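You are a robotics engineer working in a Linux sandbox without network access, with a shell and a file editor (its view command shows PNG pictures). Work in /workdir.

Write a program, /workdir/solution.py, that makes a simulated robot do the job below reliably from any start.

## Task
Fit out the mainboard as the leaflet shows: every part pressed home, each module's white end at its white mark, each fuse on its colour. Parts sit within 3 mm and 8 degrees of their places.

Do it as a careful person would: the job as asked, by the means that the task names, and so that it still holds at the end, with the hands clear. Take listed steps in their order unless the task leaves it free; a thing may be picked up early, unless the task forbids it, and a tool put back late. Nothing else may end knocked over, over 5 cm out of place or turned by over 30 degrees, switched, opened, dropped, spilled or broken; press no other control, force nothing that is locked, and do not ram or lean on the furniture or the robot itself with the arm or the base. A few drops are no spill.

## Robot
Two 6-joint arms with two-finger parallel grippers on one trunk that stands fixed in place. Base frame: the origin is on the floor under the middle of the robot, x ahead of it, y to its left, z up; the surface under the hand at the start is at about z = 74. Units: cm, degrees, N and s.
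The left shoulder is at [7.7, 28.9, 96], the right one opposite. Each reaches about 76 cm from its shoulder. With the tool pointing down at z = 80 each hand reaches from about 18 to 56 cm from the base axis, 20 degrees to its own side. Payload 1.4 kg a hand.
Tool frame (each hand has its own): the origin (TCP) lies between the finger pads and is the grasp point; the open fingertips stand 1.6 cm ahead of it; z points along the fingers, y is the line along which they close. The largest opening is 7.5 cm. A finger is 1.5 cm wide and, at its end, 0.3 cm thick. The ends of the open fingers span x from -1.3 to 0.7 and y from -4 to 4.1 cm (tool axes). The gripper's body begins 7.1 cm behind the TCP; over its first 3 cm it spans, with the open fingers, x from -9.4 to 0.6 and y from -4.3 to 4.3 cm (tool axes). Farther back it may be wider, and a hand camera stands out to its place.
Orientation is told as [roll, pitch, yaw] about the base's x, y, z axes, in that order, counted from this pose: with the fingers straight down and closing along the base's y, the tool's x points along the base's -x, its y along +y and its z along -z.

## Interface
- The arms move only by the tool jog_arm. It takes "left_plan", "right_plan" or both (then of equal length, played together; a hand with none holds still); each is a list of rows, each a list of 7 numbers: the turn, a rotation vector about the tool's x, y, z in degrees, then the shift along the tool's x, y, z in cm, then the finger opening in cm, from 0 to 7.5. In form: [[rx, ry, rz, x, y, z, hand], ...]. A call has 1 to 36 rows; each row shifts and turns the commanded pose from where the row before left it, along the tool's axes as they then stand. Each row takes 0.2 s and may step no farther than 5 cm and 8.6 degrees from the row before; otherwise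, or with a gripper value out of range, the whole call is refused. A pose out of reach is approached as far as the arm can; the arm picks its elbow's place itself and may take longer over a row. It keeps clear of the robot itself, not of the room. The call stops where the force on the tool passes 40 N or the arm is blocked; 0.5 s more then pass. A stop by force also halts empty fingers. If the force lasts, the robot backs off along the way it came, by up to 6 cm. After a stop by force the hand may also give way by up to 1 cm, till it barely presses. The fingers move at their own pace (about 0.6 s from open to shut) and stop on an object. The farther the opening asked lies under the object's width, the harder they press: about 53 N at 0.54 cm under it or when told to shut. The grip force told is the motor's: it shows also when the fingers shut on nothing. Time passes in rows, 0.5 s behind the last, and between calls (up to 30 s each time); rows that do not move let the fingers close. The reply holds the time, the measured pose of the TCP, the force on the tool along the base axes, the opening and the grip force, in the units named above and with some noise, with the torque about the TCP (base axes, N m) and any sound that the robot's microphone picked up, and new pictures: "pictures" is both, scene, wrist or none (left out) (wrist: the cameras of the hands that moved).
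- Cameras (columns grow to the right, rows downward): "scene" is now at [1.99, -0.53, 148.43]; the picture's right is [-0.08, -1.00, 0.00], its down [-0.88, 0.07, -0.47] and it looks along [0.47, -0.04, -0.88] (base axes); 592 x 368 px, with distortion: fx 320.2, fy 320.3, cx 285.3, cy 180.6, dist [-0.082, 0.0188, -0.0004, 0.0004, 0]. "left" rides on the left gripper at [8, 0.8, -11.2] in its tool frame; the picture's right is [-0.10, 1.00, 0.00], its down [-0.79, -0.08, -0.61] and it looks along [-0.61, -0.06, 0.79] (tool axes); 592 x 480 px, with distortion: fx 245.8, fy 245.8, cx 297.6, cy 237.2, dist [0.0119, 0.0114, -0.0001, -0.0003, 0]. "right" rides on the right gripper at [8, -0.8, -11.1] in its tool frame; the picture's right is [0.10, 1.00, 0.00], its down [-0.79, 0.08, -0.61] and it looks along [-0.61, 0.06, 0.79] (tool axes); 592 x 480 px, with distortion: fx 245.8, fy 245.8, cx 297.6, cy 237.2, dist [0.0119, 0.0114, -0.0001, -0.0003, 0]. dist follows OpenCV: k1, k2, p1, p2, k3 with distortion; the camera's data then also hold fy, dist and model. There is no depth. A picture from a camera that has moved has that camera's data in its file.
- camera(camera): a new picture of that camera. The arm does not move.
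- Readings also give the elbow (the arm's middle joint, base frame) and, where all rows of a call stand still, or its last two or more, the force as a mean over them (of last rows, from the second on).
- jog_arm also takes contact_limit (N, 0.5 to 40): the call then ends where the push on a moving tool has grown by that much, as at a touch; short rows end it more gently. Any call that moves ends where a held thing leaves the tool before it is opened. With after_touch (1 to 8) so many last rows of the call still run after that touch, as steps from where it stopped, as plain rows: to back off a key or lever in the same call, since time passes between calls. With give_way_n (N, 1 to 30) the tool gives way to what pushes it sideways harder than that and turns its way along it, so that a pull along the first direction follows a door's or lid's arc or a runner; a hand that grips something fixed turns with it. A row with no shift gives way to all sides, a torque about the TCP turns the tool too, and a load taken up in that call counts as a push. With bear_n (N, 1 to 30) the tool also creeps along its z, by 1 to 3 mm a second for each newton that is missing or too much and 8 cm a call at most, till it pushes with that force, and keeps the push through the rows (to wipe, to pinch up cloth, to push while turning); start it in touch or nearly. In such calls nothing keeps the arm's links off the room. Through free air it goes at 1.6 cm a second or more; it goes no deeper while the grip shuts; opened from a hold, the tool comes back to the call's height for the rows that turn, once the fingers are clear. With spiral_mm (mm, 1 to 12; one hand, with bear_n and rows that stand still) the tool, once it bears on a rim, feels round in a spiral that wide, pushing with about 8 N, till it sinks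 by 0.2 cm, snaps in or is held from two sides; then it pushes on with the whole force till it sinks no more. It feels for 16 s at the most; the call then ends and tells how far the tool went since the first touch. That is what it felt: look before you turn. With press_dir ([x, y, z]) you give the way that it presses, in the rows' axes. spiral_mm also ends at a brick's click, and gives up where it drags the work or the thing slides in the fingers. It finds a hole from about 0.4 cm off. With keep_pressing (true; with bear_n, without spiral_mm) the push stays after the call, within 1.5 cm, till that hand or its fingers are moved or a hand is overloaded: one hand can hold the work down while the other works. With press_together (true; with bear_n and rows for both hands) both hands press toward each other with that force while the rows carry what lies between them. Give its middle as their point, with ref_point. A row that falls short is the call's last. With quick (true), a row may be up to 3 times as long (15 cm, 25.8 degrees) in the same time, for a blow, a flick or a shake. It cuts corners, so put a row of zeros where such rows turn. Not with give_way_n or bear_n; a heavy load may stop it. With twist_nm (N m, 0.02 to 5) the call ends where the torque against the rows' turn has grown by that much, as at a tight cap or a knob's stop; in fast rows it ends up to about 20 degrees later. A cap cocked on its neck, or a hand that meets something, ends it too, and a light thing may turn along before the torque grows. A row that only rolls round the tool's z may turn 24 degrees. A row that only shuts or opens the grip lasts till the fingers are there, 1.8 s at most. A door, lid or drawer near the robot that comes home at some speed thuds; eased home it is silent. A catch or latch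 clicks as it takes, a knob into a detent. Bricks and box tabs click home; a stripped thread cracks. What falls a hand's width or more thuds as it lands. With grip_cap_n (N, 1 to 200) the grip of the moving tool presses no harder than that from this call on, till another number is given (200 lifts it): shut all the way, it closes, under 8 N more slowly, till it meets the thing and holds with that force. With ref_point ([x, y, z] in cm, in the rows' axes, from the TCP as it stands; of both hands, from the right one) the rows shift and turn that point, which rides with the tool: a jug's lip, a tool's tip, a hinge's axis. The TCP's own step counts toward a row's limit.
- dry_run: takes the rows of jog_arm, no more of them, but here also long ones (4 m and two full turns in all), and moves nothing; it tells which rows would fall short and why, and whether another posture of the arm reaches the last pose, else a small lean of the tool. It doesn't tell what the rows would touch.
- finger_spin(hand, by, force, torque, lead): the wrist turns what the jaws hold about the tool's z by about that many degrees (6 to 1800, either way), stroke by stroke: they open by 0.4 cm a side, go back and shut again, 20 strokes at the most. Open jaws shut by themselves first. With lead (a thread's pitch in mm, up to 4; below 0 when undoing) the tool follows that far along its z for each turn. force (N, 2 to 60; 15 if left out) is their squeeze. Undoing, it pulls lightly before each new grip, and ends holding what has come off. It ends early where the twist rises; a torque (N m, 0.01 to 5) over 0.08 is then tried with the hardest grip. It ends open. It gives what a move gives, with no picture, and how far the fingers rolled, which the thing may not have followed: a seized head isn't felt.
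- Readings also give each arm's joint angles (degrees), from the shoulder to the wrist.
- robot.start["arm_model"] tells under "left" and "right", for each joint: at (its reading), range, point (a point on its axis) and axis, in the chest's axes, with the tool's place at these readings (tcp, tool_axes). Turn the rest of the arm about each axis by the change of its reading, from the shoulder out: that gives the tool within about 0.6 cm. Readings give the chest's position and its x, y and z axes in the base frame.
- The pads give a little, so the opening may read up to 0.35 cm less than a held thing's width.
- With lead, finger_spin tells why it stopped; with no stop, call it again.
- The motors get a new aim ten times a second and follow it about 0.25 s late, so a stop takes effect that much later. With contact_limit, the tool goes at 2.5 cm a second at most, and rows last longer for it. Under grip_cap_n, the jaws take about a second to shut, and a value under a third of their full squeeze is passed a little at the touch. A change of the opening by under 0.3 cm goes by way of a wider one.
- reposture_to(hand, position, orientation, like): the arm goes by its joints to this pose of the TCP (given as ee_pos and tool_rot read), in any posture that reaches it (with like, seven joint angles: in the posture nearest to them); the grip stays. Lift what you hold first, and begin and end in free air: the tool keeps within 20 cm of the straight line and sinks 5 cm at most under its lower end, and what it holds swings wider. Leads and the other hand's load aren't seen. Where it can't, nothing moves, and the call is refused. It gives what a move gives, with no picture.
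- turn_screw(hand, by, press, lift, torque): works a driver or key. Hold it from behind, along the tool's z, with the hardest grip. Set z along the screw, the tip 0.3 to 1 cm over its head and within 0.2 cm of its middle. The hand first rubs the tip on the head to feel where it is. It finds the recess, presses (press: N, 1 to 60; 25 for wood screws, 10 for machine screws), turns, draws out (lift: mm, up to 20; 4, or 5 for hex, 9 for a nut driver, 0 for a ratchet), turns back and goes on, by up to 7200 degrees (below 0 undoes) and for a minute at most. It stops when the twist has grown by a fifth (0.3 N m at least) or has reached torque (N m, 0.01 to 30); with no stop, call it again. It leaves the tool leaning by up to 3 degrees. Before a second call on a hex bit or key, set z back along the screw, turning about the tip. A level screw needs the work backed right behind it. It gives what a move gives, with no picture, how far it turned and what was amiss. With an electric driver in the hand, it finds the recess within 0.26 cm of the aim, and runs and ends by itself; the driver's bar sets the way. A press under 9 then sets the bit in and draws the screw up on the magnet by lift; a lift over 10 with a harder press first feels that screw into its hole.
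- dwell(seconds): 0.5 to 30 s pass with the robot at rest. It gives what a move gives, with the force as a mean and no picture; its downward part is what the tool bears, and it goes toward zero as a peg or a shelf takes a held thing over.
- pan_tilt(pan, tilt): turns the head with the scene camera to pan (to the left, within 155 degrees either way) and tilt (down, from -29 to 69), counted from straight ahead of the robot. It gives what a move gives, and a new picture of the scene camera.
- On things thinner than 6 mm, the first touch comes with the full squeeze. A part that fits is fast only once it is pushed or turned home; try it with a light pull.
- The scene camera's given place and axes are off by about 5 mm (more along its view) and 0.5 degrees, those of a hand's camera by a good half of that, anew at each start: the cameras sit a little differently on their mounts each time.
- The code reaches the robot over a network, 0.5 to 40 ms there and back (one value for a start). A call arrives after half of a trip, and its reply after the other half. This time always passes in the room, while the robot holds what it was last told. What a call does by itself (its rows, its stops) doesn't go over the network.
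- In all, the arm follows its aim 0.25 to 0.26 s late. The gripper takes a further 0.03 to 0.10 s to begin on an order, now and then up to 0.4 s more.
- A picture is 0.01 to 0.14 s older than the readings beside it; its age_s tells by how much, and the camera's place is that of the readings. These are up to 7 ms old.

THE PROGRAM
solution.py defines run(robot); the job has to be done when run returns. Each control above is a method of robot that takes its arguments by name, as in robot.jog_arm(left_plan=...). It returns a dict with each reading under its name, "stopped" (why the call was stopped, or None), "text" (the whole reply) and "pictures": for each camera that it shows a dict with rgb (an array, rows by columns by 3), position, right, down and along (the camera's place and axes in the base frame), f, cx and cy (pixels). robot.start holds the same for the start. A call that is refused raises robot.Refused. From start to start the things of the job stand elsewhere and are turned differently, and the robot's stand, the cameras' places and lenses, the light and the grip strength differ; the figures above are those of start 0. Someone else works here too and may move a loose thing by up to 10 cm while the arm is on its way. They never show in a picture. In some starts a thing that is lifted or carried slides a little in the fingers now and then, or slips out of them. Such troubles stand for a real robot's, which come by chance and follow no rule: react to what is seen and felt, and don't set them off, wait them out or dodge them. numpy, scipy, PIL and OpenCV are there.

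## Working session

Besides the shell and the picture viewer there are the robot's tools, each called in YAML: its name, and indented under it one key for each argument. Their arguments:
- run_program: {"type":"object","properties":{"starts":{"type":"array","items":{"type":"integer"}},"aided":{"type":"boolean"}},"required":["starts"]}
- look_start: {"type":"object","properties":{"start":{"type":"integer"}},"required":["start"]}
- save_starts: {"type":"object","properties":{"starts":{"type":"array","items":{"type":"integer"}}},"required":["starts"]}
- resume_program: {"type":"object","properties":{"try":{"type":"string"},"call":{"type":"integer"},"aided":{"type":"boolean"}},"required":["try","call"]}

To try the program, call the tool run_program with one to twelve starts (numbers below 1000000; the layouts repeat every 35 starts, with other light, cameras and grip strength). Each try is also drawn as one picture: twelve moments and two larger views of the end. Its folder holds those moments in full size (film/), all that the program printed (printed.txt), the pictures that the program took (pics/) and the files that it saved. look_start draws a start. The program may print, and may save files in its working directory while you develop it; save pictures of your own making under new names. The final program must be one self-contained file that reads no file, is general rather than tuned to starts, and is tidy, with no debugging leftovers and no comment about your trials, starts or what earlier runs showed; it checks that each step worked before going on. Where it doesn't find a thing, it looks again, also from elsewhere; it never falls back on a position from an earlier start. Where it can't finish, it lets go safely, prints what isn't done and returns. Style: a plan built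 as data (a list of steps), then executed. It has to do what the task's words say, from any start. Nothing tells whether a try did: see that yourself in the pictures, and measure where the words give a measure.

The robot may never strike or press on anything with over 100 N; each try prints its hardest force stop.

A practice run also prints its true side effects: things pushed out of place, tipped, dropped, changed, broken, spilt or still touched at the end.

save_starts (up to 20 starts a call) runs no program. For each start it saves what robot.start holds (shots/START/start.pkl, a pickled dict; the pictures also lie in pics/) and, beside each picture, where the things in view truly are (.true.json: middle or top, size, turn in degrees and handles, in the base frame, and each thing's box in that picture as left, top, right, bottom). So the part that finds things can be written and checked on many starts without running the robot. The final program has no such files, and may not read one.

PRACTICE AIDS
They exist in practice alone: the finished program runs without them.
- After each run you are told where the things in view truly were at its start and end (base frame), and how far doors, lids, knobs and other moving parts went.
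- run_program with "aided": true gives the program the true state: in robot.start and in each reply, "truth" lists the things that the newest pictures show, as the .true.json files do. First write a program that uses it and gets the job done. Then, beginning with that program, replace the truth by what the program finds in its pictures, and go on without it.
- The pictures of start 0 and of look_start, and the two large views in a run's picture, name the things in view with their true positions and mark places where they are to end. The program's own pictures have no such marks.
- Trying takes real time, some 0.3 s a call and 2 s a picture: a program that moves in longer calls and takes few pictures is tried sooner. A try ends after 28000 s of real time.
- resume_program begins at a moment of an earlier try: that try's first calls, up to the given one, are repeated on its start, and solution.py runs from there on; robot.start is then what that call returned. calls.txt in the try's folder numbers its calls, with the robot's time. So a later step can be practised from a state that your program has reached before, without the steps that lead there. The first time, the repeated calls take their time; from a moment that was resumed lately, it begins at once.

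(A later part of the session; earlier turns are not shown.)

```bash
cd /workdir; cat src/s3_vision.py
```

```text
# --------------------------------------------------------------------------------------- vision

def tint(rgb):
    """Colours as two log ratios and a log brightness, scaled by how much each varies on one surface."""
    red, green, blue = np.moveaxis(np.log(np.asarray(rgb, float) + 10), -1, 0)
    return np.stack([(red - green) / 0.085, (blue - green) / 0.11, (red + green + blue) / 3 / 0.22], -1)


def likeness_table():
    """For every colour of a 64-step cube, how well each paint explains it: in shade, in glare or in warm light."""
    cube = tint(np.stack(np.meshgrid(*[np.arange(2, 256, 4)] * 3, indexing="ij"), -1)).astype("f4")
    dull = {"table": (0, 25), "white": (0, 25), "black": (0, 10, 22), "finger": (0, 10, 22), "pcb": (0, 12, 28, 50, 80)}
    table = np.zeros((*cube.shape[:3], len(COLOURS)), "f4")
    for name, paint in PAINT.items():
        shades = (0.6, 0.8, 1.0, 1.3) if name == "white" else (0.3, 0.42, 0.56, 0.75, 1.0, 1.3)
        looks = [COLOURS[paint] * shade + glare * shade ** 0.5
                 for shade in shades for glare in dull.get(name, (-17, -9, 0, 12, 28, 50, 80))]
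        looks += [COLOURS[paint] * shade * [1.3, 1, 0.85] for shade in shades[:3] if name in ("green", "blue")]
        distance = np.full(cube.shape[:3], np.inf, "f4")
        for look in tint(np.clip(looks, 0, 255)).astype("f4"):
            distance = np.minimum(distance, ((cube - look) ** 2).sum(-1))
        table[..., paint] = 1 / (1 + (distance / 4) ** 2)
    return table


LIKENESS = likeness_table()


def plainness(rays):
    return (-unit(rays)[..., 2] / 0.25 - 2).clip(0, 1) * (22 / norm(rays)).clip(0, 1.2) ** 2


class View:
    """A picture without its lens distortion and colour cast, and where it was taken from."""

    def __init__(self, picture, pose, hand=()):
        self.pose, self.own_hand = pose, [(shape, inverse(pose) @ its_pose) for shape, its_pose in hand]
        self.f, self.centre = picture["f"], np.array([picture["cx"], picture["cy"]])
        self.size = np.array(picture["rgb"].shape[1::-1])
        lens = np.array([[self.f, 0, picture["cx"]], [0, picture.get("fy", self.f), picture["cy"]], [0, 0, 1]])
        ideal = np.array([[self.f, 0, picture["cx"]], [0, self.f, picture["cy"]], [0, 0, 1]])
        maps = cv2.initUndistortRectifyMap(lens, np.array(picture.get("dist", [0] * 5), float), None, ideal,
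                                           tuple(self.size), cv2.CV_32FC1)
        self.rgb = cv2.remap(picture["rgb"].astype("f4"), *maps, cv2.INTER_CUBIC, None, cv2.BORDER_REPLICATE)
        self.covered = self.mask([corners for shape, its_pose in hand for corners in carry(its_pose, shape.corners)], 3)
        self.covered |= ~self.holds(np.dstack(maps), 0)
        self.balance()

    def hide_shelf(self):
        pixels = np.moveaxis(np.indices(self.size), 0, -1)
        for height in SHELF_Z:
            self.covered |= self.on_level(pixels, min(height, self.eye[2] - 0.1))[..., 0].T < SHELF_EDGE + 0.3

    def balance(self):
        """Scale the colours so that the bare table, the warmest of the wide pale surfaces, has its usual one."""
        pixels = np.moveaxis(np.indices(self.size)[:, ::4, ::4], 0, -1)
        below = (norm(self.on_level(pixels, TABLE)[..., :2] - [45, 0]) < 45).T
        colours = self.rgb[::4, ::4][below & ~self.covered[::4, ::4]]
        red, green, blue = colours.T
        woody = colours[(red > 0.98 * green) & (red < 1.4 * green) & (blue < 0.87 * red) & (blue > 0.48 * green) & (green > 55)]
        if len(woody) > 200:
            warmth = np.log(woody[:, 0] / woody[:, 2])
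            wood = np.median(woody[abs(warmth - np.percentile(warmth, 75)) < 0.08], 0)
            self.rgb *= (COLOURS[PAINT["table"]] / wood).astype("f4")

    @property
    def hand(self):
        return [(shape, self.pose @ pose) for shape, pose in self.own_hand]

    @property
    def eye(self):
        return self.pose[:3, 3]

    def project(self, points):
        local = (np.asarray(points, float) - self.eye) @ self.pose[:3, :3]
        return self.centre + self.f * local[..., :2] / np.maximum(local[..., 2:], 0.2), local[..., 2]

    def outline(self, points):
        return cv2.convexHull(self.project(points)[0].round().astype("i4"))

    def rays(self, pixels):
        flat = (np.asarray(pixels, float) - self.centre) / self.f
        return np.concatenate([flat, np.ones_like(flat[..., :1])], -1) @ self.pose[:3, :3].T

    def on_level(self, pixels, height):
        """Where the rays of some pixels come down to a height."""
        rays = self.rays(pixels)
        return self.eye + rays * (height - self.eye[2]) / np.minimum(rays[..., 2:], -1e-3)

    def merit(self, points):
        """How well points show: 1 from 22 cm and steeply above, less from farther and flatter."""
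        return plainness(points - self.eye) * self.sees(points, 12)

    def holds(self, pixels, margin=4):
        return ((pixels > margin) & (pixels < self.size - 1 - margin)).all(-1)

    def sees(self, points, margin=4):
        """Whether points are in the picture and not behind the hand."""
        pixels, depth = self.project(points)
        return self.holds(pixels, margin) & (depth > 2) & ~self.read_off(self.covered, pixels)

    def read_off(self, image, pixels):
        return image[tuple(np.moveaxis(np.clip(pixels, 0, self.size - 1).astype(int), -1, 0)[::-1])]

    def mask(self, solids, margin):
        """Where some convex solids appear, widened by so many pixels."""
        mask = np.zeros(self.rgb.shape[:2], "u1")
        for corners in solids:
            if self.project(corners)[1].max() > 1:
                cv2.fillConvexPoly(mask, self.outline(corners), 1)
        return cv2.dilate(mask, cv2.getStructuringElement(cv2.MORPH_ELLIPSE, (2 * margin + 1,) * 2)) > 0

    @cached_property
    def bare(self):
        """Where the picture shows the table's wood."""
        red, green, blue = np.log(cv2.GaussianBlur(self.rgb, (0, 0), 1).clip(0) + 10).transpose(2, 0, 1)
        woody = (abs(red - blue - 0.43) < 0.2) & (abs(red - green - 0.34 * (red - blue)) < 0.06) & (green > np.log(80))
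        _, labels, stats, _ = cv2.connectedComponentsWithStats(cv2.morphologyEx(woody.astype("u1"), cv2.MORPH_OPEN, np.ones((3, 3))))
        return (labels > 0) & (stats[labels, cv2.CC_STAT_AREA] > 300)

    def shows_table(self, points, things):
        """Whether the rays through points end on the bare table or on one of some known things."""
        known = self.bare | self.mask([corners for shape, pose in things for corners in carry(pose, shape.corners)], 5)
        return self.sees(points) & self.read_off(known, self.project(points)[0])

    def blobs(self, hues, things, height):
        """The hue, the middle at a height, and the area of each coloured patch that no known thing accounts for."""
        likeness = LIKENESS[tuple(np.moveaxis(np.clip(self.rgb // 4, 0, 63).astype(int), -1, 0))]
        plain = np.maximum(likeness[..., PAINT["table"]], 0.4)
        for paint in {paint for shape, _ in things for paint in shape.paints}:
            solids = [corners for shape, pose in things for corners in carry(pose, shape.corners[shape.paints == paint])]
            plain = np.maximum(plain, self.mask(solids, 3) * likeness[..., paint] * 1.3)
        for hue in hues:
            odd = likeness[..., [PAINT[paint] for paint in hue]].max(-1) > plain
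            odd = cv2.morphologyEx((odd & ~self.covered).astype("u1"), cv2.MORPH_OPEN, np.ones((2, 2)))
            _, _, stats, middles = cv2.connectedComponentsWithStats(cv2.morphologyEx(odd, cv2.MORPH_CLOSE, np.ones((7, 7))))
            spots = self.on_level(middles[1:], height)
            areas = stats[1:, cv2.CC_STAT_AREA] * (self.project(spots)[1] / self.f) ** 2 / norm(self.rays(middles[1:]))
            yield from ((hue, spot, area) for spot, area in zip(spots, areas))

    def likeness(self, pixels):
        """How well each paint explains the colours at a grid of pixels; nothing where they are hidden."""
        grid = np.asarray(pixels, "f4")
        rgb = cv2.remap(self.rgb, grid, None, cv2.INTER_LINEAR)
        shown = cv2.remap((~self.covered).astype("u1"), grid, None, cv2.INTER_NEAREST)
        return LIKENESS[tuple(np.moveaxis(np.clip(rgb // 4, 0, 63).astype(int), -1, 0))] * shown[..., None]


def cast(things, eye, rays):
    """Like Shape.cast for a list of (shape, pose); what hits none of them sees the table."""
    reach, paint = np.full(len(rays), np.inf), np.full(len(rays), PAINT["table"])
    for shape, pose in things:
        its_reach, its_paint = shape.cast(carry(inverse(pose), eye), rays @ pose[:3, :3])
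        paint = np.where(its_reach < reach, its_paint, paint)
        reach = np.minimum(reach, its_reach)
    return reach, paint


@dataclass
class Edges:
    """Where a picture shows the edges of a model, measured across each edge in pixels."""
    index: np.ndarray
    offset: np.ndarray
    weight: np.ndarray
    slopes: np.ndarray  # the offset that each part of a twist of the model, and a blur bias, explains


def find_edges(view, shape, pose, others, search):
    """Look up to `search` pixels to either side of each visible edge for its change of colour."""
    things, eye = [(shape, pose), *others, *view.hand], view.eye
    points = carry(pose, shape.edge_points)
    pixels, depth = view.project(points)
    index = np.flatnonzero(view.holds(pixels) & (depth > 2))
    index = index[cast(things, eye, points[index] - eye)[0] > 1 - 0.01 / depth[index]]
    rays = points[index] - eye
    across = np.cross(unit(rays), shape.edge_ways[index] @ pose[:3, :3].T)
    aside = unit(across) * depth[index, None] / view.f
    sides = cast(things, eye, np.vstack([rays + k * aside for k in (-1.2, -0.5, -0.03, 0.03, 0.5, 1.2)]))[1].reshape(6, -1)
    keep = (sides[0] == sides[1]) & (sides[2] != sides[3]) & (sides[4] == sides[5]) & (sides[0] != sides[5])
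    keep &= (sides != PAINT["pin"]).all(0) & (norm(across) > 0.3)
    index, across, sides = index[keep], unit(across[keep]), sides[:, keep]
    if not len(index):
        return Edges(index, np.zeros(0), np.zeros(0), np.zeros((0, 7)))
    gradient = (across @ view.pose[:3, :3])[:, :2]
    normal = unit(gradient)
    steps = np.arange(-search - 1.5, search + 1.51, 0.5)
    profile = 0
    for along in (-0.8, 0, 0.8):
        grid = (pixels[index] + along * normal[:, ::-1] * [1, -1])[:, None] + steps[:, None] * normal[:, None]
        profile = profile + cv2.remap(view.rgb, grid.astype("f4"), None, cv2.INTER_CUBIC, None, cv2.BORDER_REPLICATE) / 3
    expected = unit(COLOURS[sides[5]] - COLOURS[sides[0]])
    change = profile[:, 4:] - profile[:, :-4]
    response = (change * expected[:, None]).sum(2)
    inner, steps = response[:, 1:-1], steps[3:-3]
    peaks = (inner >= response[:, :-2]) & (inner > response[:, 2:]) & (inner > 6)
    merit = peaks * np.abs(inner) ** 1.5 / (norm(change)[:, 1:-1] + 1e-6) * np.exp(-0.5 * (steps / search) ** 2)
    best, rows = merit.argmax(1), np.arange(len(index))
    before, peak, after = (response[rows, best + k] for k in range(3))
    found = merit.max(1) > 0
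    offset = found * (steps[best] + 0.25 * (before - after) / np.minimum(before - 2 * peak + after, -1e-6))
    push = across @ pose[:3, :3] * (view.f / depth[index] / norm(gradient))[:, None]
    lever = np.radians(np.cross(shape.edge_points[index] - shape.middle, push))
    return Edges(index, offset, found * np.clip(peak / 30, 0, 1), np.c_[push, lever, expected.sum(1) / 3 ** 0.5])


@dataclass
class Fit:
    pose: np.ndarray
    share: float  # of the edge points in sight, the share that lies on an edge of the picture
    count: int
    shifts: np.ndarray  # how far from the pose each view has the shape


def fit(shape, pose, views, others=(), slack=None, searches=(4, 3, 2, 2), shifts=None):
    """Move a shape until its edges lie on those in the views.

    `slack` is the covariance (or the six deviations) of a twist about the shape's middle, along
    the base's axes, by which it may plausibly move.  Views that disagree a little on where things
    are each get a shift of their own, starting from the given `shifts`.
    """
    slack = np.array([2, 2, 2, 10, 10, 10.0]) if slack is None else np.asarray(slack, float)
    slack = np.diag(slack ** 2) if slack.ndim == 1 else slack
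    centre, drift = frame(shape.middle), 1e-4 if shifts is None else 0.25
    expected, shifts = pose @ centre, np.zeros((len(views), 3)) if shifts is None else shifts
    for search in searches:
        found = [find_edges(view, shape, shifted(pose, shift), others, search) for view, shift in zip(views, shifts)]
        offset, weight, slopes = (np.concatenate([getattr(e, k) for e in found]) for k in ("offset", "weight", "slopes"))
        slopes = np.c_[slopes, block_diag(*[e.slopes[:, :3] @ pose[:3, :3].T for e in found])]
        axes = np.kron(np.eye(2), pose[:3, :3])
        prior = block_diag(axes.T @ np.linalg.inv(slack) @ axes, 1 / 0.2 ** 2, np.eye(shifts.size) / drift ** 2)
        pull = prior @ np.r_[twist_between(pose @ centre, expected) @ axes, 0, -shifts.ravel()]
        step = np.zeros(len(prior))
        for scale in np.maximum(search / np.array([1.5, 2, 3, 4, 5, 6, 6]), 0.4):
            trust = weight / (1 + ((offset - slopes @ step) / scale) ** 2) / (1.5 * scale) ** 2
            step = np.linalg.solve(slopes.T @ (slopes * trust[:, None]) + prior, slopes.T @ (trust * offset) + pull)
        pose, shifts = pose @ centre @ nudge(step) @ inverse(centre), shifts + step[7:].reshape(-1, 3)
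    good = (weight > 0) & (np.abs(offset - slopes @ step) < 0.7)
    return Fit(pose, good.sum() / max(len(good), 1), good.sum(), shifts)


class Patch:
    """A piece of a view, on a coarse grid, in which poses of shapes are tried out by their colours."""

    def __init__(self, view, points, reach, others=(), cells=34):
        self.view = view
        pixels, depth = view.project(points)
        low, high = np.maximum(pixels.min(0), -40), np.minimum(pixels.max(0), view.size + 40)
        self.stride = max(0.8, np.sqrt(np.prod(np.maximum(high - low, 8))) / cells)
        self.margin = int(np.ceil(reach * view.f / max(depth.mean(), 5) / self.stride))
        counts = np.maximum((high - low) // self.stride, 2) + 2 * self.margin + 1
        grid = low + self.stride * (np.stack(np.meshgrid(*map(np.arange, counts)), -1) - self.margin)
        self.inner = (slice(self.margin, -self.margin),) * 2
        self.rays = view.rays(grid[self.inner])
        self.likeness = view.likeness(grid)
        self.shown = (self.likeness.sum(2) > 0).astype("f4")
        reach, behind = cast(others, view.eye, view.rays(grid).reshape(-1, 3))
        plain = np.take_along_axis(self.likeness, behind.reshape(*grid.shape[:2], 1), 2)[..., 0]
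        self.plain = np.maximum(plain, self.likeness[..., PAINT["table"]])

    def paints(self, shape, pose):
        return cast([(shape, pose)], self.view.eye, self.rays.reshape(-1, 3))[1].reshape(self.rays.shape[:2])

    def slide(self, shape, pose, weights=None):
        """Slide a pose sideways to where it best explains the patch; give its merit and the new pose."""
        paints = self.paints(shape, pose)
        merit = np.zeros((2 * self.margin + 1,) * 2, "f4")
        for paint in set(np.unique(paints)) - {PAINT["table"], PAINT["pin"]}:
            gain = (self.likeness[..., paint] - self.plain) * (weights or {}).get(paint, 1)
            merit += cv2.matchTemplate(gain, (paints == paint).astype("f4"), cv2.TM_CCORR)
        _, best, _, where = cv2.minMaxLoc(merit)
        middle = carry(pose, shape.middle)
        pixel = self.view.project(middle)[0] + (np.array(where) - self.margin) * self.stride
        return best * self.stride ** 2, shifted(pose, self.view.on_level(pixel, middle[2]) - middle)

    def agreement(self, shape, pose, hue):
        """From 0 to 1: how well each of a pose's paints matches the patch, with none of its hue left over around it."""
        paints = self.paints(shape, pose)
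        likeness, plain, shown = self.likeness[self.inner], self.plain[self.inner], self.shown[self.inner]
        body = (paints != PAINT["table"]) & (paints != PAINT["pin"])
        matched = np.take_along_axis(likeness, paints[..., None], 2)[..., 0]
        areas, sums = (np.bincount(paints[body], values[body], len(PAINT)) for values in (shown, matched))
        weights = np.sqrt(areas) * np.where(np.arange(len(PAINT)) == PAINT["white"], 1.5, 1)
        match = np.exp(weights @ np.log(0.05 + sums / (areas + 1e-6)) / (weights.sum() + 1e-6))
        width = max(2, round(0.22 * np.sqrt(body.sum())))
        ring = cv2.dilate(body.astype("u1"), np.ones((2 * width + 1,) * 2)) > cv2.dilate(body.astype("u1"), np.ones((3, 3)))
        spill = (ring * np.clip(likeness[..., PAINT[hue]] - plain, 0, 1)).sum()
        return match * areas.sum() / (areas.sum() + 2.5 * spill + 0.5 * (body * (1 - shown)).sum() + 1)


def foot(shape, pose):
    return carry(pose, shape.points)[:, 2].min()


def upright(pose):
    return pose[2, 2] > 0.97


def spun(pose, shape, angle):
    """A pose turned about the vertical through the shape's middle."""
    middle = carry(pose, shape.middle)
    return frame(middle, turn(Z * angle)) @ frame(-middle) @ pose


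def locate_board(view, pose, reach, angles=(0,), others=()):
    """Fit the board in a view from a guess that may be `reach` cm off."""
    accents = {PAINT[name]: 4 for name in ("green", "blue", "yellow", "red", "white")}
    patch = Patch(view, carry(pose, BOARD.points), reach, cells=110)
    _, pose = max((patch.slide(BOARD, spun(pose, BOARD, angle), accents) for angle in angles), key=lambda m: m[0])
    slack = [2, 2, 1, 4, 4, 5] if view.own_hand else [2, 2, 0.3, 0.3, 0.3, 6]
    return fit(BOARD, pose, [view], others, slack, (10, 8, 6, 4, 3, 2, 2) if view.own_hand else (4, 3, 2, 2))


@dataclass(eq=False)
class Part:
    kind: Kind
    pose: np.ndarray
    quality: float = 1.0
    awry: bool = False  # whether it may lie otherwise than upright on the table

    @property
    def middle(self):
        return carry(self.pose, self.kind.shape.middle)

    @property
    def thing(self):
        return self.kind.shape, self.pose


def lookalikes(kind, pose):
    """The poses in which a part is as good as in a given one."""
    return [pose] if kind.keyed else [pose, pose @ kind.reversal]


def around(shape, pose, margin):
    """The corners of a box that holds a shape with some margin."""
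    return carry(pose, shape.middle + (shape.high - shape.low + 2 * margin) * (CUBE - 0.5))


def judge(view, kind, pose, others=()):
    """From 0 to 1: how well a part at a pose agrees with a view in its edges and in its colours."""
    edges = find_edges(view, kind.shape, pose, others, 2)
    good = ((edges.weight > 0) & (abs(edges.offset) < 0.8)).sum()
    colours = Patch(view, around(kind.shape, pose, 0.5), 0.01, others, 44).agreement(kind.shape, pose, kind.hue)
    return float(np.sqrt(colours * good / max(len(edges.index), 18)))


def attitudes(kind, toppled, leaning):
    """Poses over the origin in which a part may be found, on the bare table or leaning on something."""
    if kind in FUSES.values():
        toppled = True
    elif not toppled:
        leaning = False
    rests = RESTS[kind] if toppled else RESTS[kind][:1]
    rests = [rest for rest in rests if kind.keyed or rest[2, 0] + rest[2, 1] > -1e-3]
    if leaning:
        rests += [frame(rotation=turn(24 * turn(Z * angle)[0])) @ rest for angle in range(0, 360, 60) for rest in rests]
        rests += [np.eye(4)] if kind in FUSES.values() else []
    return [frame(-Z * foot(kind.shape, rest), turn(Z * angle)) @ rest for rest in rests
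            for angle in range(0, 180 if not kind.keyed and abs(rest[2, 2]) > 0.99 else 360, 15)]


def identify(views, spot, guesses, others, leaning, reach=1.3):
    """The part that best explains what some views, the best one first, show within reach of a spot; or None.

    The guesses are pairs of a kind and a pose over the origin, which stands for the spot.
    """
    def tried_out(kind, pose):
        pose = fit(kind.shape, pose, views[:1], others, slack, (4, 3, 2)).pose
        return Part(kind, pose, judge(views[0], kind, pose, others))

    half = max(kind.shape.radius for kind, _ in guesses) + 0.2
    patch = Patch(views[0], spot + (CUBE - [0.5, 0.5, 0]) * [1.7 * half, 1.7 * half, 2.2], reach, others)
    ranked = sorted(((*patch.slide(kind.shape, shifted(pose, spot), {PAINT["white"]: 2}), kind) for kind, pose in guesses),
                    key=lambda guess: -guess[0])
    slack, tried, parts = [0.6, 0.6, 0.6, 12, 12, 12] if leaning else [0.6, 0.6, 0.15, 1, 1, 10], [], []
    for merit, pose, kind in ranked:
        if merit <= 0.65 * max(ranked[0][0], 0) or len(tried) == (14 if leaning else 7):
            break
        if not any(kind is other and norm(turn_of(inverse(pose) @ its_pose)) < 20 for other, its_pose in tried):
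            tried.append((kind, pose))
            parts.append(tried_out(kind, pose))
    parts.sort(key=lambda part: -part.quality)
    parts = [part for part in parts[:4] if part.quality > 0.8 * parts[0].quality]
    parts += [tried_out(part.kind, part.pose @ part.kind.reversal) for part in parts[:1] if part.kind.keyed]
    if len(views) > 1:
        parts = [triangulate(views, part, others, slack) for part in parts]
    LAST['options'] = [(round(p.quality, 2), np.round(turn_of(p.pose)).tolist()) for p in parts]  #D
    return max(parts, key=lambda part: part.quality + 0.04 * upright(part.pose), default=None)


def triangulate(views, part, others, slack):
    """Fit a part that was found in one view to several."""
    shape = part.kind.shape
    places = np.array([carry(Patch(view, around(shape, part.pose, 0.2), 1.2, others).slide(shape, part.pose)[1], shape.middle)
                       for view in views])
    rays = unit(places - [view.eye for view in views])
    across = np.eye(3) - rays[:, :, None] * rays[:, None]
    misses = across @ (places - part.middle)[..., None]
    move = np.linalg.solve(across.sum(0) + np.diag(0.25 / np.array(slack[:3])) ** 2, misses.sum(0))[:, 0]
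    found = fit(shape, shifted(part.pose, move), views, others, slack, (3, 3, 2, 2), misses[..., 0] - across @ move)
    qualities = [judge(view, part.kind, shifted(found.pose, shift), others) for view, shift in zip(views, found.shifts)]
    return Part(part.kind, found.pose, np.mean(sorted(qualities)[-max(2, len(views) - 1):]))
```

```bash
cd /workdir; cat src/s4_arm.py src/s5_plan.py
```

```text
# ----------------------------------------------------------------------------------------- arms

JOINTS = [0, 1, 3, 4, 5, 6]
SQUARE = np.array([0, 0, 90, 90, 90, 0.0])  # the posture in which every joint lies along a base axis
WIDEST = 7.5


class Trouble(Exception):
    """Something did not go as planned."""


class Stopped(Trouble):
    """A move ended early."""


class Linkage:
    """An arm's geometry: a turret, three joints in one upright plane, and two more at the wrist."""

    def __init__(self, model, chest):
        self.at, self.limits = np.array(model["at"])[JOINTS], np.array(model["range"])[JOINTS]
        self.points = carry(chest, np.array(model["point"])[JOINTS])
        self.axes = unit(np.array(model["axis"])[JOINTS]) @ chest[:3, :3].T
        self.end = chest @ frame(model["tcp"], squared_up(np.array(model["tool_axes"]).T))
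        (self.points, self.axes, self.end), self.at = self.chain(SQUARE), SQUARE
        self.wrist = np.r_[self.points[5, :2], self.points[4, 2]]

    def chain(self, angles):
        """Each joint's point and axis, and the tool's pose."""
        pose, points, axes = np.eye(4), [], []
        for point, axis, change in zip(self.points, self.axes, angles - self.at):
            points.append(carry(pose, point))
            axes.append(pose[:3, :3] @ axis)
            pose = pose @ frame(point, turn(axis * change)) @ frame(-point)
        return np.array(points), np.array(axes), pose @ self.end

    def solve(self, poses):
        """The joint angles for one tool pose or a stack of them; the arm is stretched for one too far."""
        def flat(vector):
            return vector[0] + 1j * vector[2]

        rotation = poses[..., :3, :3] @ self.end[:3, :3].T
        out = poses[..., :3, 3] + rotation @ (self.wrist - self.end[:3, 3]) - self.points[0]
        heading = np.arctan2(out[..., 1], out[..., 0])
        cos, sin = np.cos(heading), np.sin(heading)
        pitch = np.arctan2(cos * rotation[..., 0, 2] + sin * rotation[..., 1, 2], rotation[..., 2, 2])
        side = cos[..., None] * rotation[..., 1, :] - sin[..., None] * rotation[..., 0, :]
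        roll, spin = -np.arcsin(np.clip(side[..., 2], -1, 1)), np.arctan2(side[..., 0], side[..., 1])
        upper, fore = flat(self.points[2] - self.points[1]), flat(self.points[3] - self.points[2])
        span = (norm(out[..., :2]) + 1j * out[..., 2] + flat(self.points[0] - self.points[1])
                + flat(self.points[3] - self.wrist) * np.exp(-1j * pitch))
        fold = (abs(span) ** 2 - abs(upper) ** 2 - abs(fore) ** 2) / (2 * abs(upper * fore))
        elbow = np.angle(fore / upper) + np.arccos(np.clip(fold, -1, 1))
        shoulder = np.angle((upper + fore * np.exp(-1j * elbow)) / span)
        signs = np.sign((self.axes * [Z, Y, Y, Y, X, Z]).sum(1))
        return SQUARE + signs * np.degrees(np.stack([heading, shoulder, elbow, pitch - shoulder - elbow, roll, spin], -1))


def camera_pose(picture):
    return frame(picture["position"], squared_up(np.array([picture["right"], picture["down"], picture["along"]]).T))


def between(a, b, shift, angle):
    """Evenly spaced poses from just after a up to b, at most `shift` cm and `angle` degrees apart."""
    twist = twist_between(a, b)
    count = int(max(norm(twist[:3]) / shift, norm(twist[3:]) / angle)) + 1
    return [displaced(a, twist * k / count) for k in range(1, count + 1)]


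class Arm:
    """One arm.  Poses given to it and told by it are true ones: its readings are corrected by `errors`.

    `aim` is the pose that the robot was last told to hold, `slack_aim` the same without any push,
    and `lag` how far the tool trails its aim in free air.
    """

    # Six joint offsets, the wrist's sag per 10 cm of overhang, and a twist between flange and fingers.
    USUAL_ERRORS = np.array([0, 0, 0, 0, 0, 0, 0.7, 0, 0, 0, 0, 0, 0])
    ERROR_SPREAD = np.array([3, 3, 3, 3, 3, 3, 0.3, 0.1, 0.1, 0.1, 0.3, 0.3, 0.3])
    STIFFNESS = np.array([80, 80, 80, 12, 12, 12.0])  # of the joints, in N m a radian
    MOST_WOUND = 13.5  # how far the aim may lie from the tool before the robot takes the arm for blocked
    STRAIGHTEST = 27   # the least elbow angle; nearer to full stretch the hand strays from its readings

    def __init__(self, robot, side):
        self.robot, self.side, start = robot, side, robot.start
        self.linkage = Linkage(start["arm_model"][side], frame(start["chest position"], np.array(start["chest axes"]).T))
        self.errors, self.opening, self.outward = self.USUAL_ERRORS, WIDEST, Y * (1 if side == "left" else -1)
        self.note(start, halted=True)
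        self.mount = self.given_mount = inverse(self.read) @ camera_pose(start["pictures"][side])

    def note(self, reply, halted=False):
        """Take in the readings; a robot that has `halted` aims at where the tool is."""
        self.reply = reply
        rotation = Rotation.from_euler("xyz", reply[f"{self.side}_tool_rot"], degrees=True).as_matrix()
        self.read, self.gap = frame(reply[f"{self.side}_ee_pos"], rotation @ TOOL_DOWN), reply[f"{self.side}_finger_gap"]
        self.lift = reply[f"{self.side}_ft_force"][2]  #D
        if halted:
            self.aim, self.slack_aim, self.lag = self.read, self.read, np.zeros(6)

    @property
    def tool(self):
        return self.corrected(self.read, self.errors)

    def corrected(self, read, errors):
        """The true pose of the tool for a pose as it is read."""
        angles = self.linkage.solve(read)
        points, axes, ideal = self.linkage.chain(angles)
        overhang = np.cross(carry(ideal, (-3, 0, -9)) - points[3], -Z) @ axes[3] / 10
        true = self.linkage.chain(angles + errors[:6] + np.eye(6)[3] * errors[6] * overhang)[2]
        return true @ inverse(ideal) @ read @ nudge(errors[7:])

    def angles(self, poses):
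        """The joint readings, near enough, at true poses."""
        return self.linkage.solve(poses) - self.errors[:6]

    def aim_for(self, pose):
        """The aim that brings the tool to a true pose."""
        read = self.linkage.chain(self.angles(pose))[2]
        for _ in range(2):
            read = pose @ inverse(self.corrected(read, self.errors)) @ read
        return displaced(read, self.lag)

    def within_reach(self, aim):
        wrist = carry(aim @ inverse(self.linkage.end), self.linkage.wrist)
        while self.linkage.solve(aim)[2] < self.STRAIGHTEST:
            aim = shifted(aim, 0.1 * unit(self.linkage.points[1] - wrist))
        return aim

    def ease(self, poses):
        """About how many degrees the arm keeps from its joints' limits, full stretch and the trunk."""
        angles, limits = self.angles(poses), self.linkage.limits
        room = np.minimum(angles - limits[:, 0], limits[:, 1] - angles).min(-1)
        rear = (poses @ np.array([[9, -4.4, -4.4], [0, 0, 0], [-12, -17, -24], [1, 1, 1]]))[..., :2, :]
        trunk = np.hypot(rear[..., 0, :], np.maximum(abs(rear[..., 1, :]) - 30, 0)).min(-1)
        return np.minimum.reduce([room - 6, (angles[..., 2] - self.STRAIGHTEST - 7) / 3, (trunk - 10) * 3])

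    def follow(self, path, rest=0):
        """Lead the aim through some poses, then hold it for `rest` rows."""
        aims = [self.aim]
        for pose in path:
            aims += between(aims[-1], self.within_reach(pose), 4.9, 8.4)
        steps = [inverse(a) @ b for a, b in zip(aims, aims[1:])] + [np.eye(4)] * rest
        rows = [[*map(float, turn_of(step)), *map(float, step[:3, 3]), float(self.opening)] for step in steps]
        for first in range(0, len(rows), 36):
            reply = self.robot.jog_arm(**{f"{self.side}_plan": rows[first:first + 36]}, pictures="none")
            self.note(reply, halted=bool(reply["stopped"]))
            if reply["stopped"]:
                raise Stopped(reply["stopped"])
            if "out of reach" in reply["text"]:
                self.halt()
                raise Stopped(f"the {self.side} hand cannot reach that far")
        self.aim = aims[-1]

    def halt(self):
        """Make the robot drop its aim and hold the tool where it is."""
        reply, side = self.reply, self.side
        with suppress(self.robot.Refused):
            reply = self.robot.reposture_to(hand=side, position=reply[f"{side}_ee_pos"], orientation=reply[f"{side}_tool_rot"],
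                                            like=reply[f"{side}_joint angles"])
        P('  halt', twist_between(self.read, self.aim))  #D
        self.note(reply, halted=True)

    def rebase(self):
        """In free air: count further moves from where the tool has got to, which makes up for its lag."""
        self.lag = twist_between(self.read, self.slack_aim)
        if not within(self.lag, 3.5, 9):
            self.halt()

    def lead(self, poses, pace):
        """The path that takes off any push and then joins true poses by straight lines, `pace` cm a row."""
        path = [] if within(twist_between(self.aim, self.slack_aim), 0.01, 0.05) else between(self.aim, self.slack_aim, 3, 7)
        for pose in poses:
            path += between(self.slack_aim, aim := self.within_reach(self.aim_for(pose)), pace, 8)
            self.slack_aim = aim
        return path

    def move(self, *poses, pace=1.5):
        self.follow(self.lead(poses, pace), rest=1)
        if poses and not within(twist_between(poses[-1], self.tool), 2.2, 7):
            self.halt()
            raise Stopped(f"the {self.side} hand fell short")

    def wound(self, point, force):
        """The aim that winds the soft joints up so that a point of the blocked tool pushes with a force."""
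        angles = self.linkage.solve(self.slack_aim)
        points, axes, tool = self.linkage.chain(angles)
        levers = np.cross(axes, carry(tool, point) - points)
        bends = levers @ force / 100 / self.STIFFNESS
        bends /= max(1, norm(bends @ levers) / self.MOST_WOUND)
        return self.linkage.chain(angles + np.degrees(bends))[2] @ inverse(tool) @ self.slack_aim

    def press(self, pose, point, forces, rise=0.0, stir=0.0, twist=0.0):
        """Come down on a pose from `rise` cm above and push a point of the tool down with each force in turn.

        Meanwhile the aim circles by `stir` cm and swings about the upright by `twist` degrees.
        """
        if rise:
            path = self.lead([shifted(pose, Z * rise)], 2)
            path += between(self.slack_aim, self.aim_for(pose), 0.4, 8)
        else:
            path = []
        self.slack_aim = self.within_reach(self.aim_for(pose))
        for k, force in enumerate(forces):
            phase, fade = k * np.pi / 3, min(1, (len(forces) - 1 - k) / 3)
            aim = self.wound(point, -Z * force)
            centre = frame(carry(aim, point))
            aim = centre @ nudge(fade * np.array([stir * np.cos(phase), stir * np.sin(phase), 0, 0, 0, twist * np.sin(1.5 * phase)])) @ inverse(centre) @ aim
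            path.append(aim)
        self.follow(path, rest=1)

    def push(self, pose, point):
        """Bear down hard with a tool that is in touch; the robot may end that early, having pushed all it will."""
        with suppress(Stopped):
            self.press(pose, point, [10, 15, 20, 24])

    def set_opening(self, opening):
        self.opening = float(np.clip(opening, 0, WIDEST))
        self.follow([], rest=1)

    def route(self, pose):
        """The true poses by which evenly turning joints would take the tool to a pose."""
        first, last = self.angles(self.tool), self.angles(pose)
        shares = np.linspace(0, 1, int(abs(last - first).max() / 3) + 2)
        return [self.linkage.chain(first + share * (last - first) + self.errors[:6])[2] for share in shares]

    def picture(self):
        """A picture taken with the hand at rest."""
        if self.linkage.solve(self.read)[2] < self.STRAIGHTEST + 15:
            self.note(self.robot.dwell(seconds=1.5))
        for _ in range(4):
            picture, before = self.robot.camera(camera=self.side)["pictures"][self.side], self.read
            self.read = camera_pose(picture) @ inverse(self.given_mount)
            if within(twist_between(before, self.read), 0.15, 0.6):
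                break
            P('  still moving', twist_between(before, self.read))  #D
        return picture

    def look(self):
        return self.view(self.picture(), self.read)

    def view(self, picture, read):
        tool = self.corrected(read, self.errors)
        view = View(picture, tool @ self.mount, [(fingers(self.gap), tool), (PALM, tool)])
        view.hide_shelf()
        return view

    def find_fingers(self, pictures):
        """Correct the camera's place on the hand by where it sees the wide open fingers."""
        shape = fingers(WIDEST)
        near_tips = shape.edge_points[:, 2] > -4
        shape.edge_points, shape.edge_ways = shape.edge_points[near_tips], shape.edge_ways[near_tips]
        views = [View(picture, self.mount) for picture in pictures]
        starts = [frame(depth * unit(self.mount[:3, 3]) + side * Y) for depth in (-0.7, 0, 0.7) for side in (-0.25, 0, 0.25)]
        fits = [fit(shape, start, views, slack=[0.4, 0.4, 0.4, 0.15, 0.15, 0.15], searches=(7, 5, 3, 2, 2)) for start in starts]
        found = max(fits, key=lambda option: option.share)
        P('fingers', self.side, found.share, found.pose[:3, 3]); LAST['fingers'] = found.share  #D
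        self.mount = inverse(found.pose) @ self.mount
        self.field = View(pictures[0], self.mount, [(fingers(WIDEST), np.eye(4)), (PALM, np.eye(4))])


def calibrate(arms, rough, sightings):
    """Fit the arms' errors, and the board's pose from a rough one, to a list of sightings of the board.

    A sighting holds the arm, its reading and the board's pose in its camera's frame.
    """
    count = len(Arm.USUAL_ERRORS)

    def board_pose(values):
        return frame(values[:3], turn(Z * values[3]))

    def misfit(values):
        errors = dict(zip(arms, values[4:].reshape(-1, count)))
        terms = [(values[:4] - guess[:4]) / [1, 1, 0.2, 0.6]]
        terms += [(errors[arm] - Arm.USUAL_ERRORS) / Arm.ERROR_SPREAD for arm in arms]
        for arm, read, seen in sightings:
            board = arm.corrected(read, errors[arm]) @ arm.mount @ seen
            terms.append(twist_between(board, board_pose(values)) / ([0.12] * 3 + [0.25] * 3))
        return np.concatenate(terms)

    guess = np.r_[rough[:3, 3], turn_of(rough)[2], np.concatenate([arm.errors for arm in arms])]
    values = least_squares(misfit, guess, loss="soft_l1", ftol=1e-5).x
    for arm, errors in zip(arms, values[4:].reshape(-1, count)):
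        arm.errors = errors
    return board_pose(values)


# ------------------------------------------------------------------------------------- planning

class Ground:
    """How high things stand over the table, on a grid, for checking where the hand has room."""

    CORNER, CELL, CELLS = np.array([0.0, -62.0]), 0.1, (900, 1240)
    MARGINS = (0.1, 0.3, 0.6, 1.0, 1.6)

    def __init__(self, things, clutter=None):
        heights = np.full(self.CELLS, -1000, "f4")
        for corners in sorted((c for shape, pose in things for c in carry(pose, shape.corners)), key=lambda c: c[:, 2].max()):
            cv2.fillConvexPoly(heights, cv2.convexHull(self.cells(corners)[:, ::-1].copy()), float(corners[:, 2].max()))
        if clutter is not None:
            heights = np.maximum(heights, cv2.resize(clutter, self.CELLS[::-1], interpolation=cv2.INTER_NEAREST))
        self.tops, layers = heights, []
        for step in range(1, round(self.MARGINS[-1] / self.CELL) + 1):
            heights = cv2.dilate(heights, cv2.getStructuringElement((cv2.MORPH_RECT, cv2.MORPH_CROSS)[step % 2], (3, 3)))
            layers += [heights + margin for margin in self.MARGINS if round(margin / self.CELL) == step]
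        self.layers = np.array(layers)

    def cells(self, points):
        return np.clip((points[..., :2] - self.CORNER) / self.CELL + 0.5, 0, np.array(self.CELLS) - 1).astype("i4")

    def close_to(self, spot):
        """Whether anything stands within the widest margin of a spot."""
        return self.layers[-1][tuple(self.cells(spot))] > TABLE

    def floor(self, points):
        """The height over each point at which the hand can pass freely."""
        least = np.where(points[..., 0] < SHELF_EDGE + 2.8, SHELF_Z[1] + 2.2, TABLE + 3.5)
        return np.maximum(self.layers[-1][tuple(np.moveaxis(self.cells(points), -1, 0))], least)

    def level(self, spot):
        """The middling height of the surface around a spot."""
        row, column = self.cells(spot)
        return max(TABLE, float(np.median(self.tops[max(row - 8, 0):row + 9, max(column - 8, 0):column + 9])))

    def room(self, points):
        """For each set of points, how many of the margins all of them keep."""
        rows, columns = np.moveaxis(self.cells(points), -1, 0)
        return sum((points[..., 2] > layer[rows, columns]).all(-1).astype(int) for layer in self.layers)


def pointing(yaw, tilt, roll=0):
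    """The tool's orientation; a tilt below zero lowers the camera and sends the fingers away from it."""
    return turn(Z * yaw) @ turn(Y * tilt) @ turn(X * roll) @ TOOL_DOWN


def hand_points(opening):
    return np.vstack([fingers(opening, pitch=0.45).edge_points, fingers(opening).points, HAND.edge_points, HAND.points])


def above(tool, height):
    """A tool pose raised by some height and drawn out from under the shelf."""
    points = carry(shifted(tool, Z * height), hand_points(4))
    return shifted(tool, Z * height + X * max(0, SHELF_EDGE + 4 - points[points[:, 2] < SHELF_Z[1] + 3, 0].min(initial=99)))


def awkwardness(tools, opening, arms, ground):
    """For each arm and each of a stack of tool poses: how awkward it is; infinite where it can't be."""
    costs, ease = np.full((len(arms), len(tools)), np.inf), np.array([arm.ease(tools) for arm in arms])
    reached = ease.max(0) > 0
    tools, ease = tools[reached], ease[:, reached]
    points = carry_all(tools, hand_points(opening))
    shelf = np.hypot((points[..., 0] - SHELF_EDGE).clip(0), points[..., 2] - points[..., 2].clip(*SHELF_Z)).min(1)
    crowding = np.array([np.inf, 3, 1, 0.4, 0.1, 0])[ground.room(points)] + np.where(shelf > 1.3, 3 * (3.3 - shelf).clip(0), np.inf)
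    crowding += 3 * (TABLE + 1 - carry_all(tools, HAND.points)[..., 2].min(1)).clip(0)
    lean = np.degrees(np.arccos(np.clip(-tools[:, 2, 2], -1, 1)))
    cost = crowding + (lean / 45) ** 2 + 6 * abs(tools[:, 2, 1]) + 1.5 * np.exp(-np.maximum(ease, 0) / 4)
    costs[:, reached] = np.where(ease > 0, cost, np.inf)
    return costs


def natural(tools):
    """Whether the fingers close about level and come from above."""
    tilt = np.degrees(np.arctan2(tools[..., 2, 0], -tools[..., 2, 2]))
    return (abs(tools[..., 2, 1]) < 0.42) & (tilt > -49.5) & (tilt < 43.5)


class Holds:
    """All the ways to take a kind of part: across its x or its y, from every side in steps of 6 degrees."""

    def __init__(self, kind):
        self.kind, tools, self.axes = kind, [], []
        for yaw, tilt in itertools.product((0, 90, 180, 270), range(-180, 180, 6)):
            tool, axis = frame(kind.grip, pointing(yaw, tilt)) @ frame(-Z), 1 - yaw // 90 % 2
            for rest in RESTS[kind]:
                if natural(rest @ tool):
                    short = (kind.lowest[axis] if upright(rest) else 0.02) - carry(rest @ tool, FINGERTIPS)[:, 2].min()
                    tool = shifted(tool, rest[2, :3] * (short if upright(rest) else max(short, 0)))
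            if kind in FUSES.values() and abs(tilt) < 50:
                tool = shifted(tool, Z * max(0, kind.lowest[axis] - carry(tool, FINGERTIPS)[:, 2].min()))
            tools.append(tool)
            self.axes.append(axis)
        self.tools, self.axes = np.array(tools), np.array(self.axes)
        self.risks = 2.0 * (self.axes == 0) * (kind is DRIVER)  # a driver's heat sink offers little to hold end on

    def costs(self, poses, arms, ground, play):
        """How awkward each hold is for each arm at each pose of the part, with the fingers `play` cm off it."""
        tools = np.asarray(poses)[:, None] @ self.tools
        costs = np.full((len(poses), len(arms), len(self.tools)), np.inf)
        for axis in (0, 1):
            where = np.nonzero(natural(tools) & (self.axes == axis))
            costs[where[0], :, where[1]] = awkwardness(tools[where], self.kind.widths[axis] + 2 * play, arms, ground).T
        return costs + self.risks

    def like(self, hold):
        """From 0 to 1: how nearly each hold comes from the same side as a given one."""
        return np.exp((self.tools[:, :3, :3] * self.tools[hold, :3, :3]).sum((1, 2)) * 8 - 24)


@dataclass(frozen=True)
class Style:
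    """A way to come at a part.  A skew grip is by its corners, and good only for moving it elsewhere."""
    play: float  # how far each open finger stands off it
    skew: float
    cost: float

    def aim(self, part):
        """The pose for which the hold is taken."""
        pivot = carry(part.pose, part.kind.grip)
        return frame(pivot, turn(Z * self.skew)) @ frame(-pivot) @ part.pose

    def clearance(self, kind):
        return self.play + 0.5 * abs(np.sin(np.radians(self.skew))) * (kind.shape.high - kind.shape.low).max()


@dataclass
class Move:
    part: Part
    cost: float
    arm: Arm
    hold: int
    style: Style
    stop: np.ndarray  # where to set the part down for another grip; None if it goes straight in
    seat: np.ndarray


HOLDS = {kind: Holds(kind) for kind in KINDS}
STYLES = [Style(0.8, 0, 0), Style(0.5, 0, 1.2), Style(0.28, 0, 3),
          *[Style(0.5, side * skew, 2 + skew / 12) for skew in (12, 25, 40, 55) for side in (-1, 1)]]
RELEASE_PLAY, REGRIP_COST = 0.35, 2.5


def stopovers(rests, spots):
    return np.reshape([frame((*spot, TABLE), turn(Z * yaw)) @ rest for spot in spots for yaw in range(0, 360, 20) for rest in rests], (-1, 4, 4))


def plan_move(part, seat, arms, ground, spots, penalties):
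    """The next move of a part toward its seat, or None; `penalties` adds to the cost of each arm and hold."""
    kind, holds, seats = part.kind, HOLDS[part.kind], lookalikes(part.kind, seat)
    takes = np.array([holds.costs([style.aim(part)], arms, ground, style.clearance(kind))[0] + style.cost + penalties
                      for style in STYLES])
    plug_in = holds.costs([shifted(pose, Z * 0.3) for pose in seats], arms, ground, RELEASE_PLAY)
    if kind in FUSES.values():
        plug_in += 6.0 * (holds.tools[:, 2, 0] < -0.5)
    elif kind not in (SCREEN, PROCESSOR):
        plug_in += 1.0 * (holds.axes == 0)
    finish, doubt = plug_in.min(0), 5 * (not upright(part.pose) and ground.close_to(part.middle))
    direct = takes + finish + np.reshape([np.inf if style.skew else doubt for style in STYLES], (-1, 1, 1))
    by_stop = np.full_like(direct, np.inf)
    if spots and direct.min() > takes.min() + finish.min() + REGRIP_COST:
        alike = max(RESTS[kind], key=lambda rest: rest[2, :3] @ part.pose[2, :3])
        stops = stopovers([alike] if upright(alike) or kind in FUSES.values() and abs(alike[2, 1]) > 0.9 else RESTS[kind], spots)
        handle = holds.costs(stops, arms, ground, STYLES[0].play) + penalties
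        for _ in range(4):
            onward = handle + (handle + finish).min((1, 2))[:, None, None] + REGRIP_COST
            finish = np.minimum(finish, onward.min(0))
        by_stop = takes + onward.min(0)
    costs = np.minimum(direct, by_stop)
    style, side, hold = best = np.unravel_index(costs.argmin(), costs.shape)
    if np.isinf(costs[best]):
        return None
    stop = stops[onward[:, side, hold].argmin()] if by_stop[best] < direct[best] else None
    return Move(part, costs[best], arms[side], hold, STYLES[style], stop, seats[plug_in[:, side, hold].argmin()])
```

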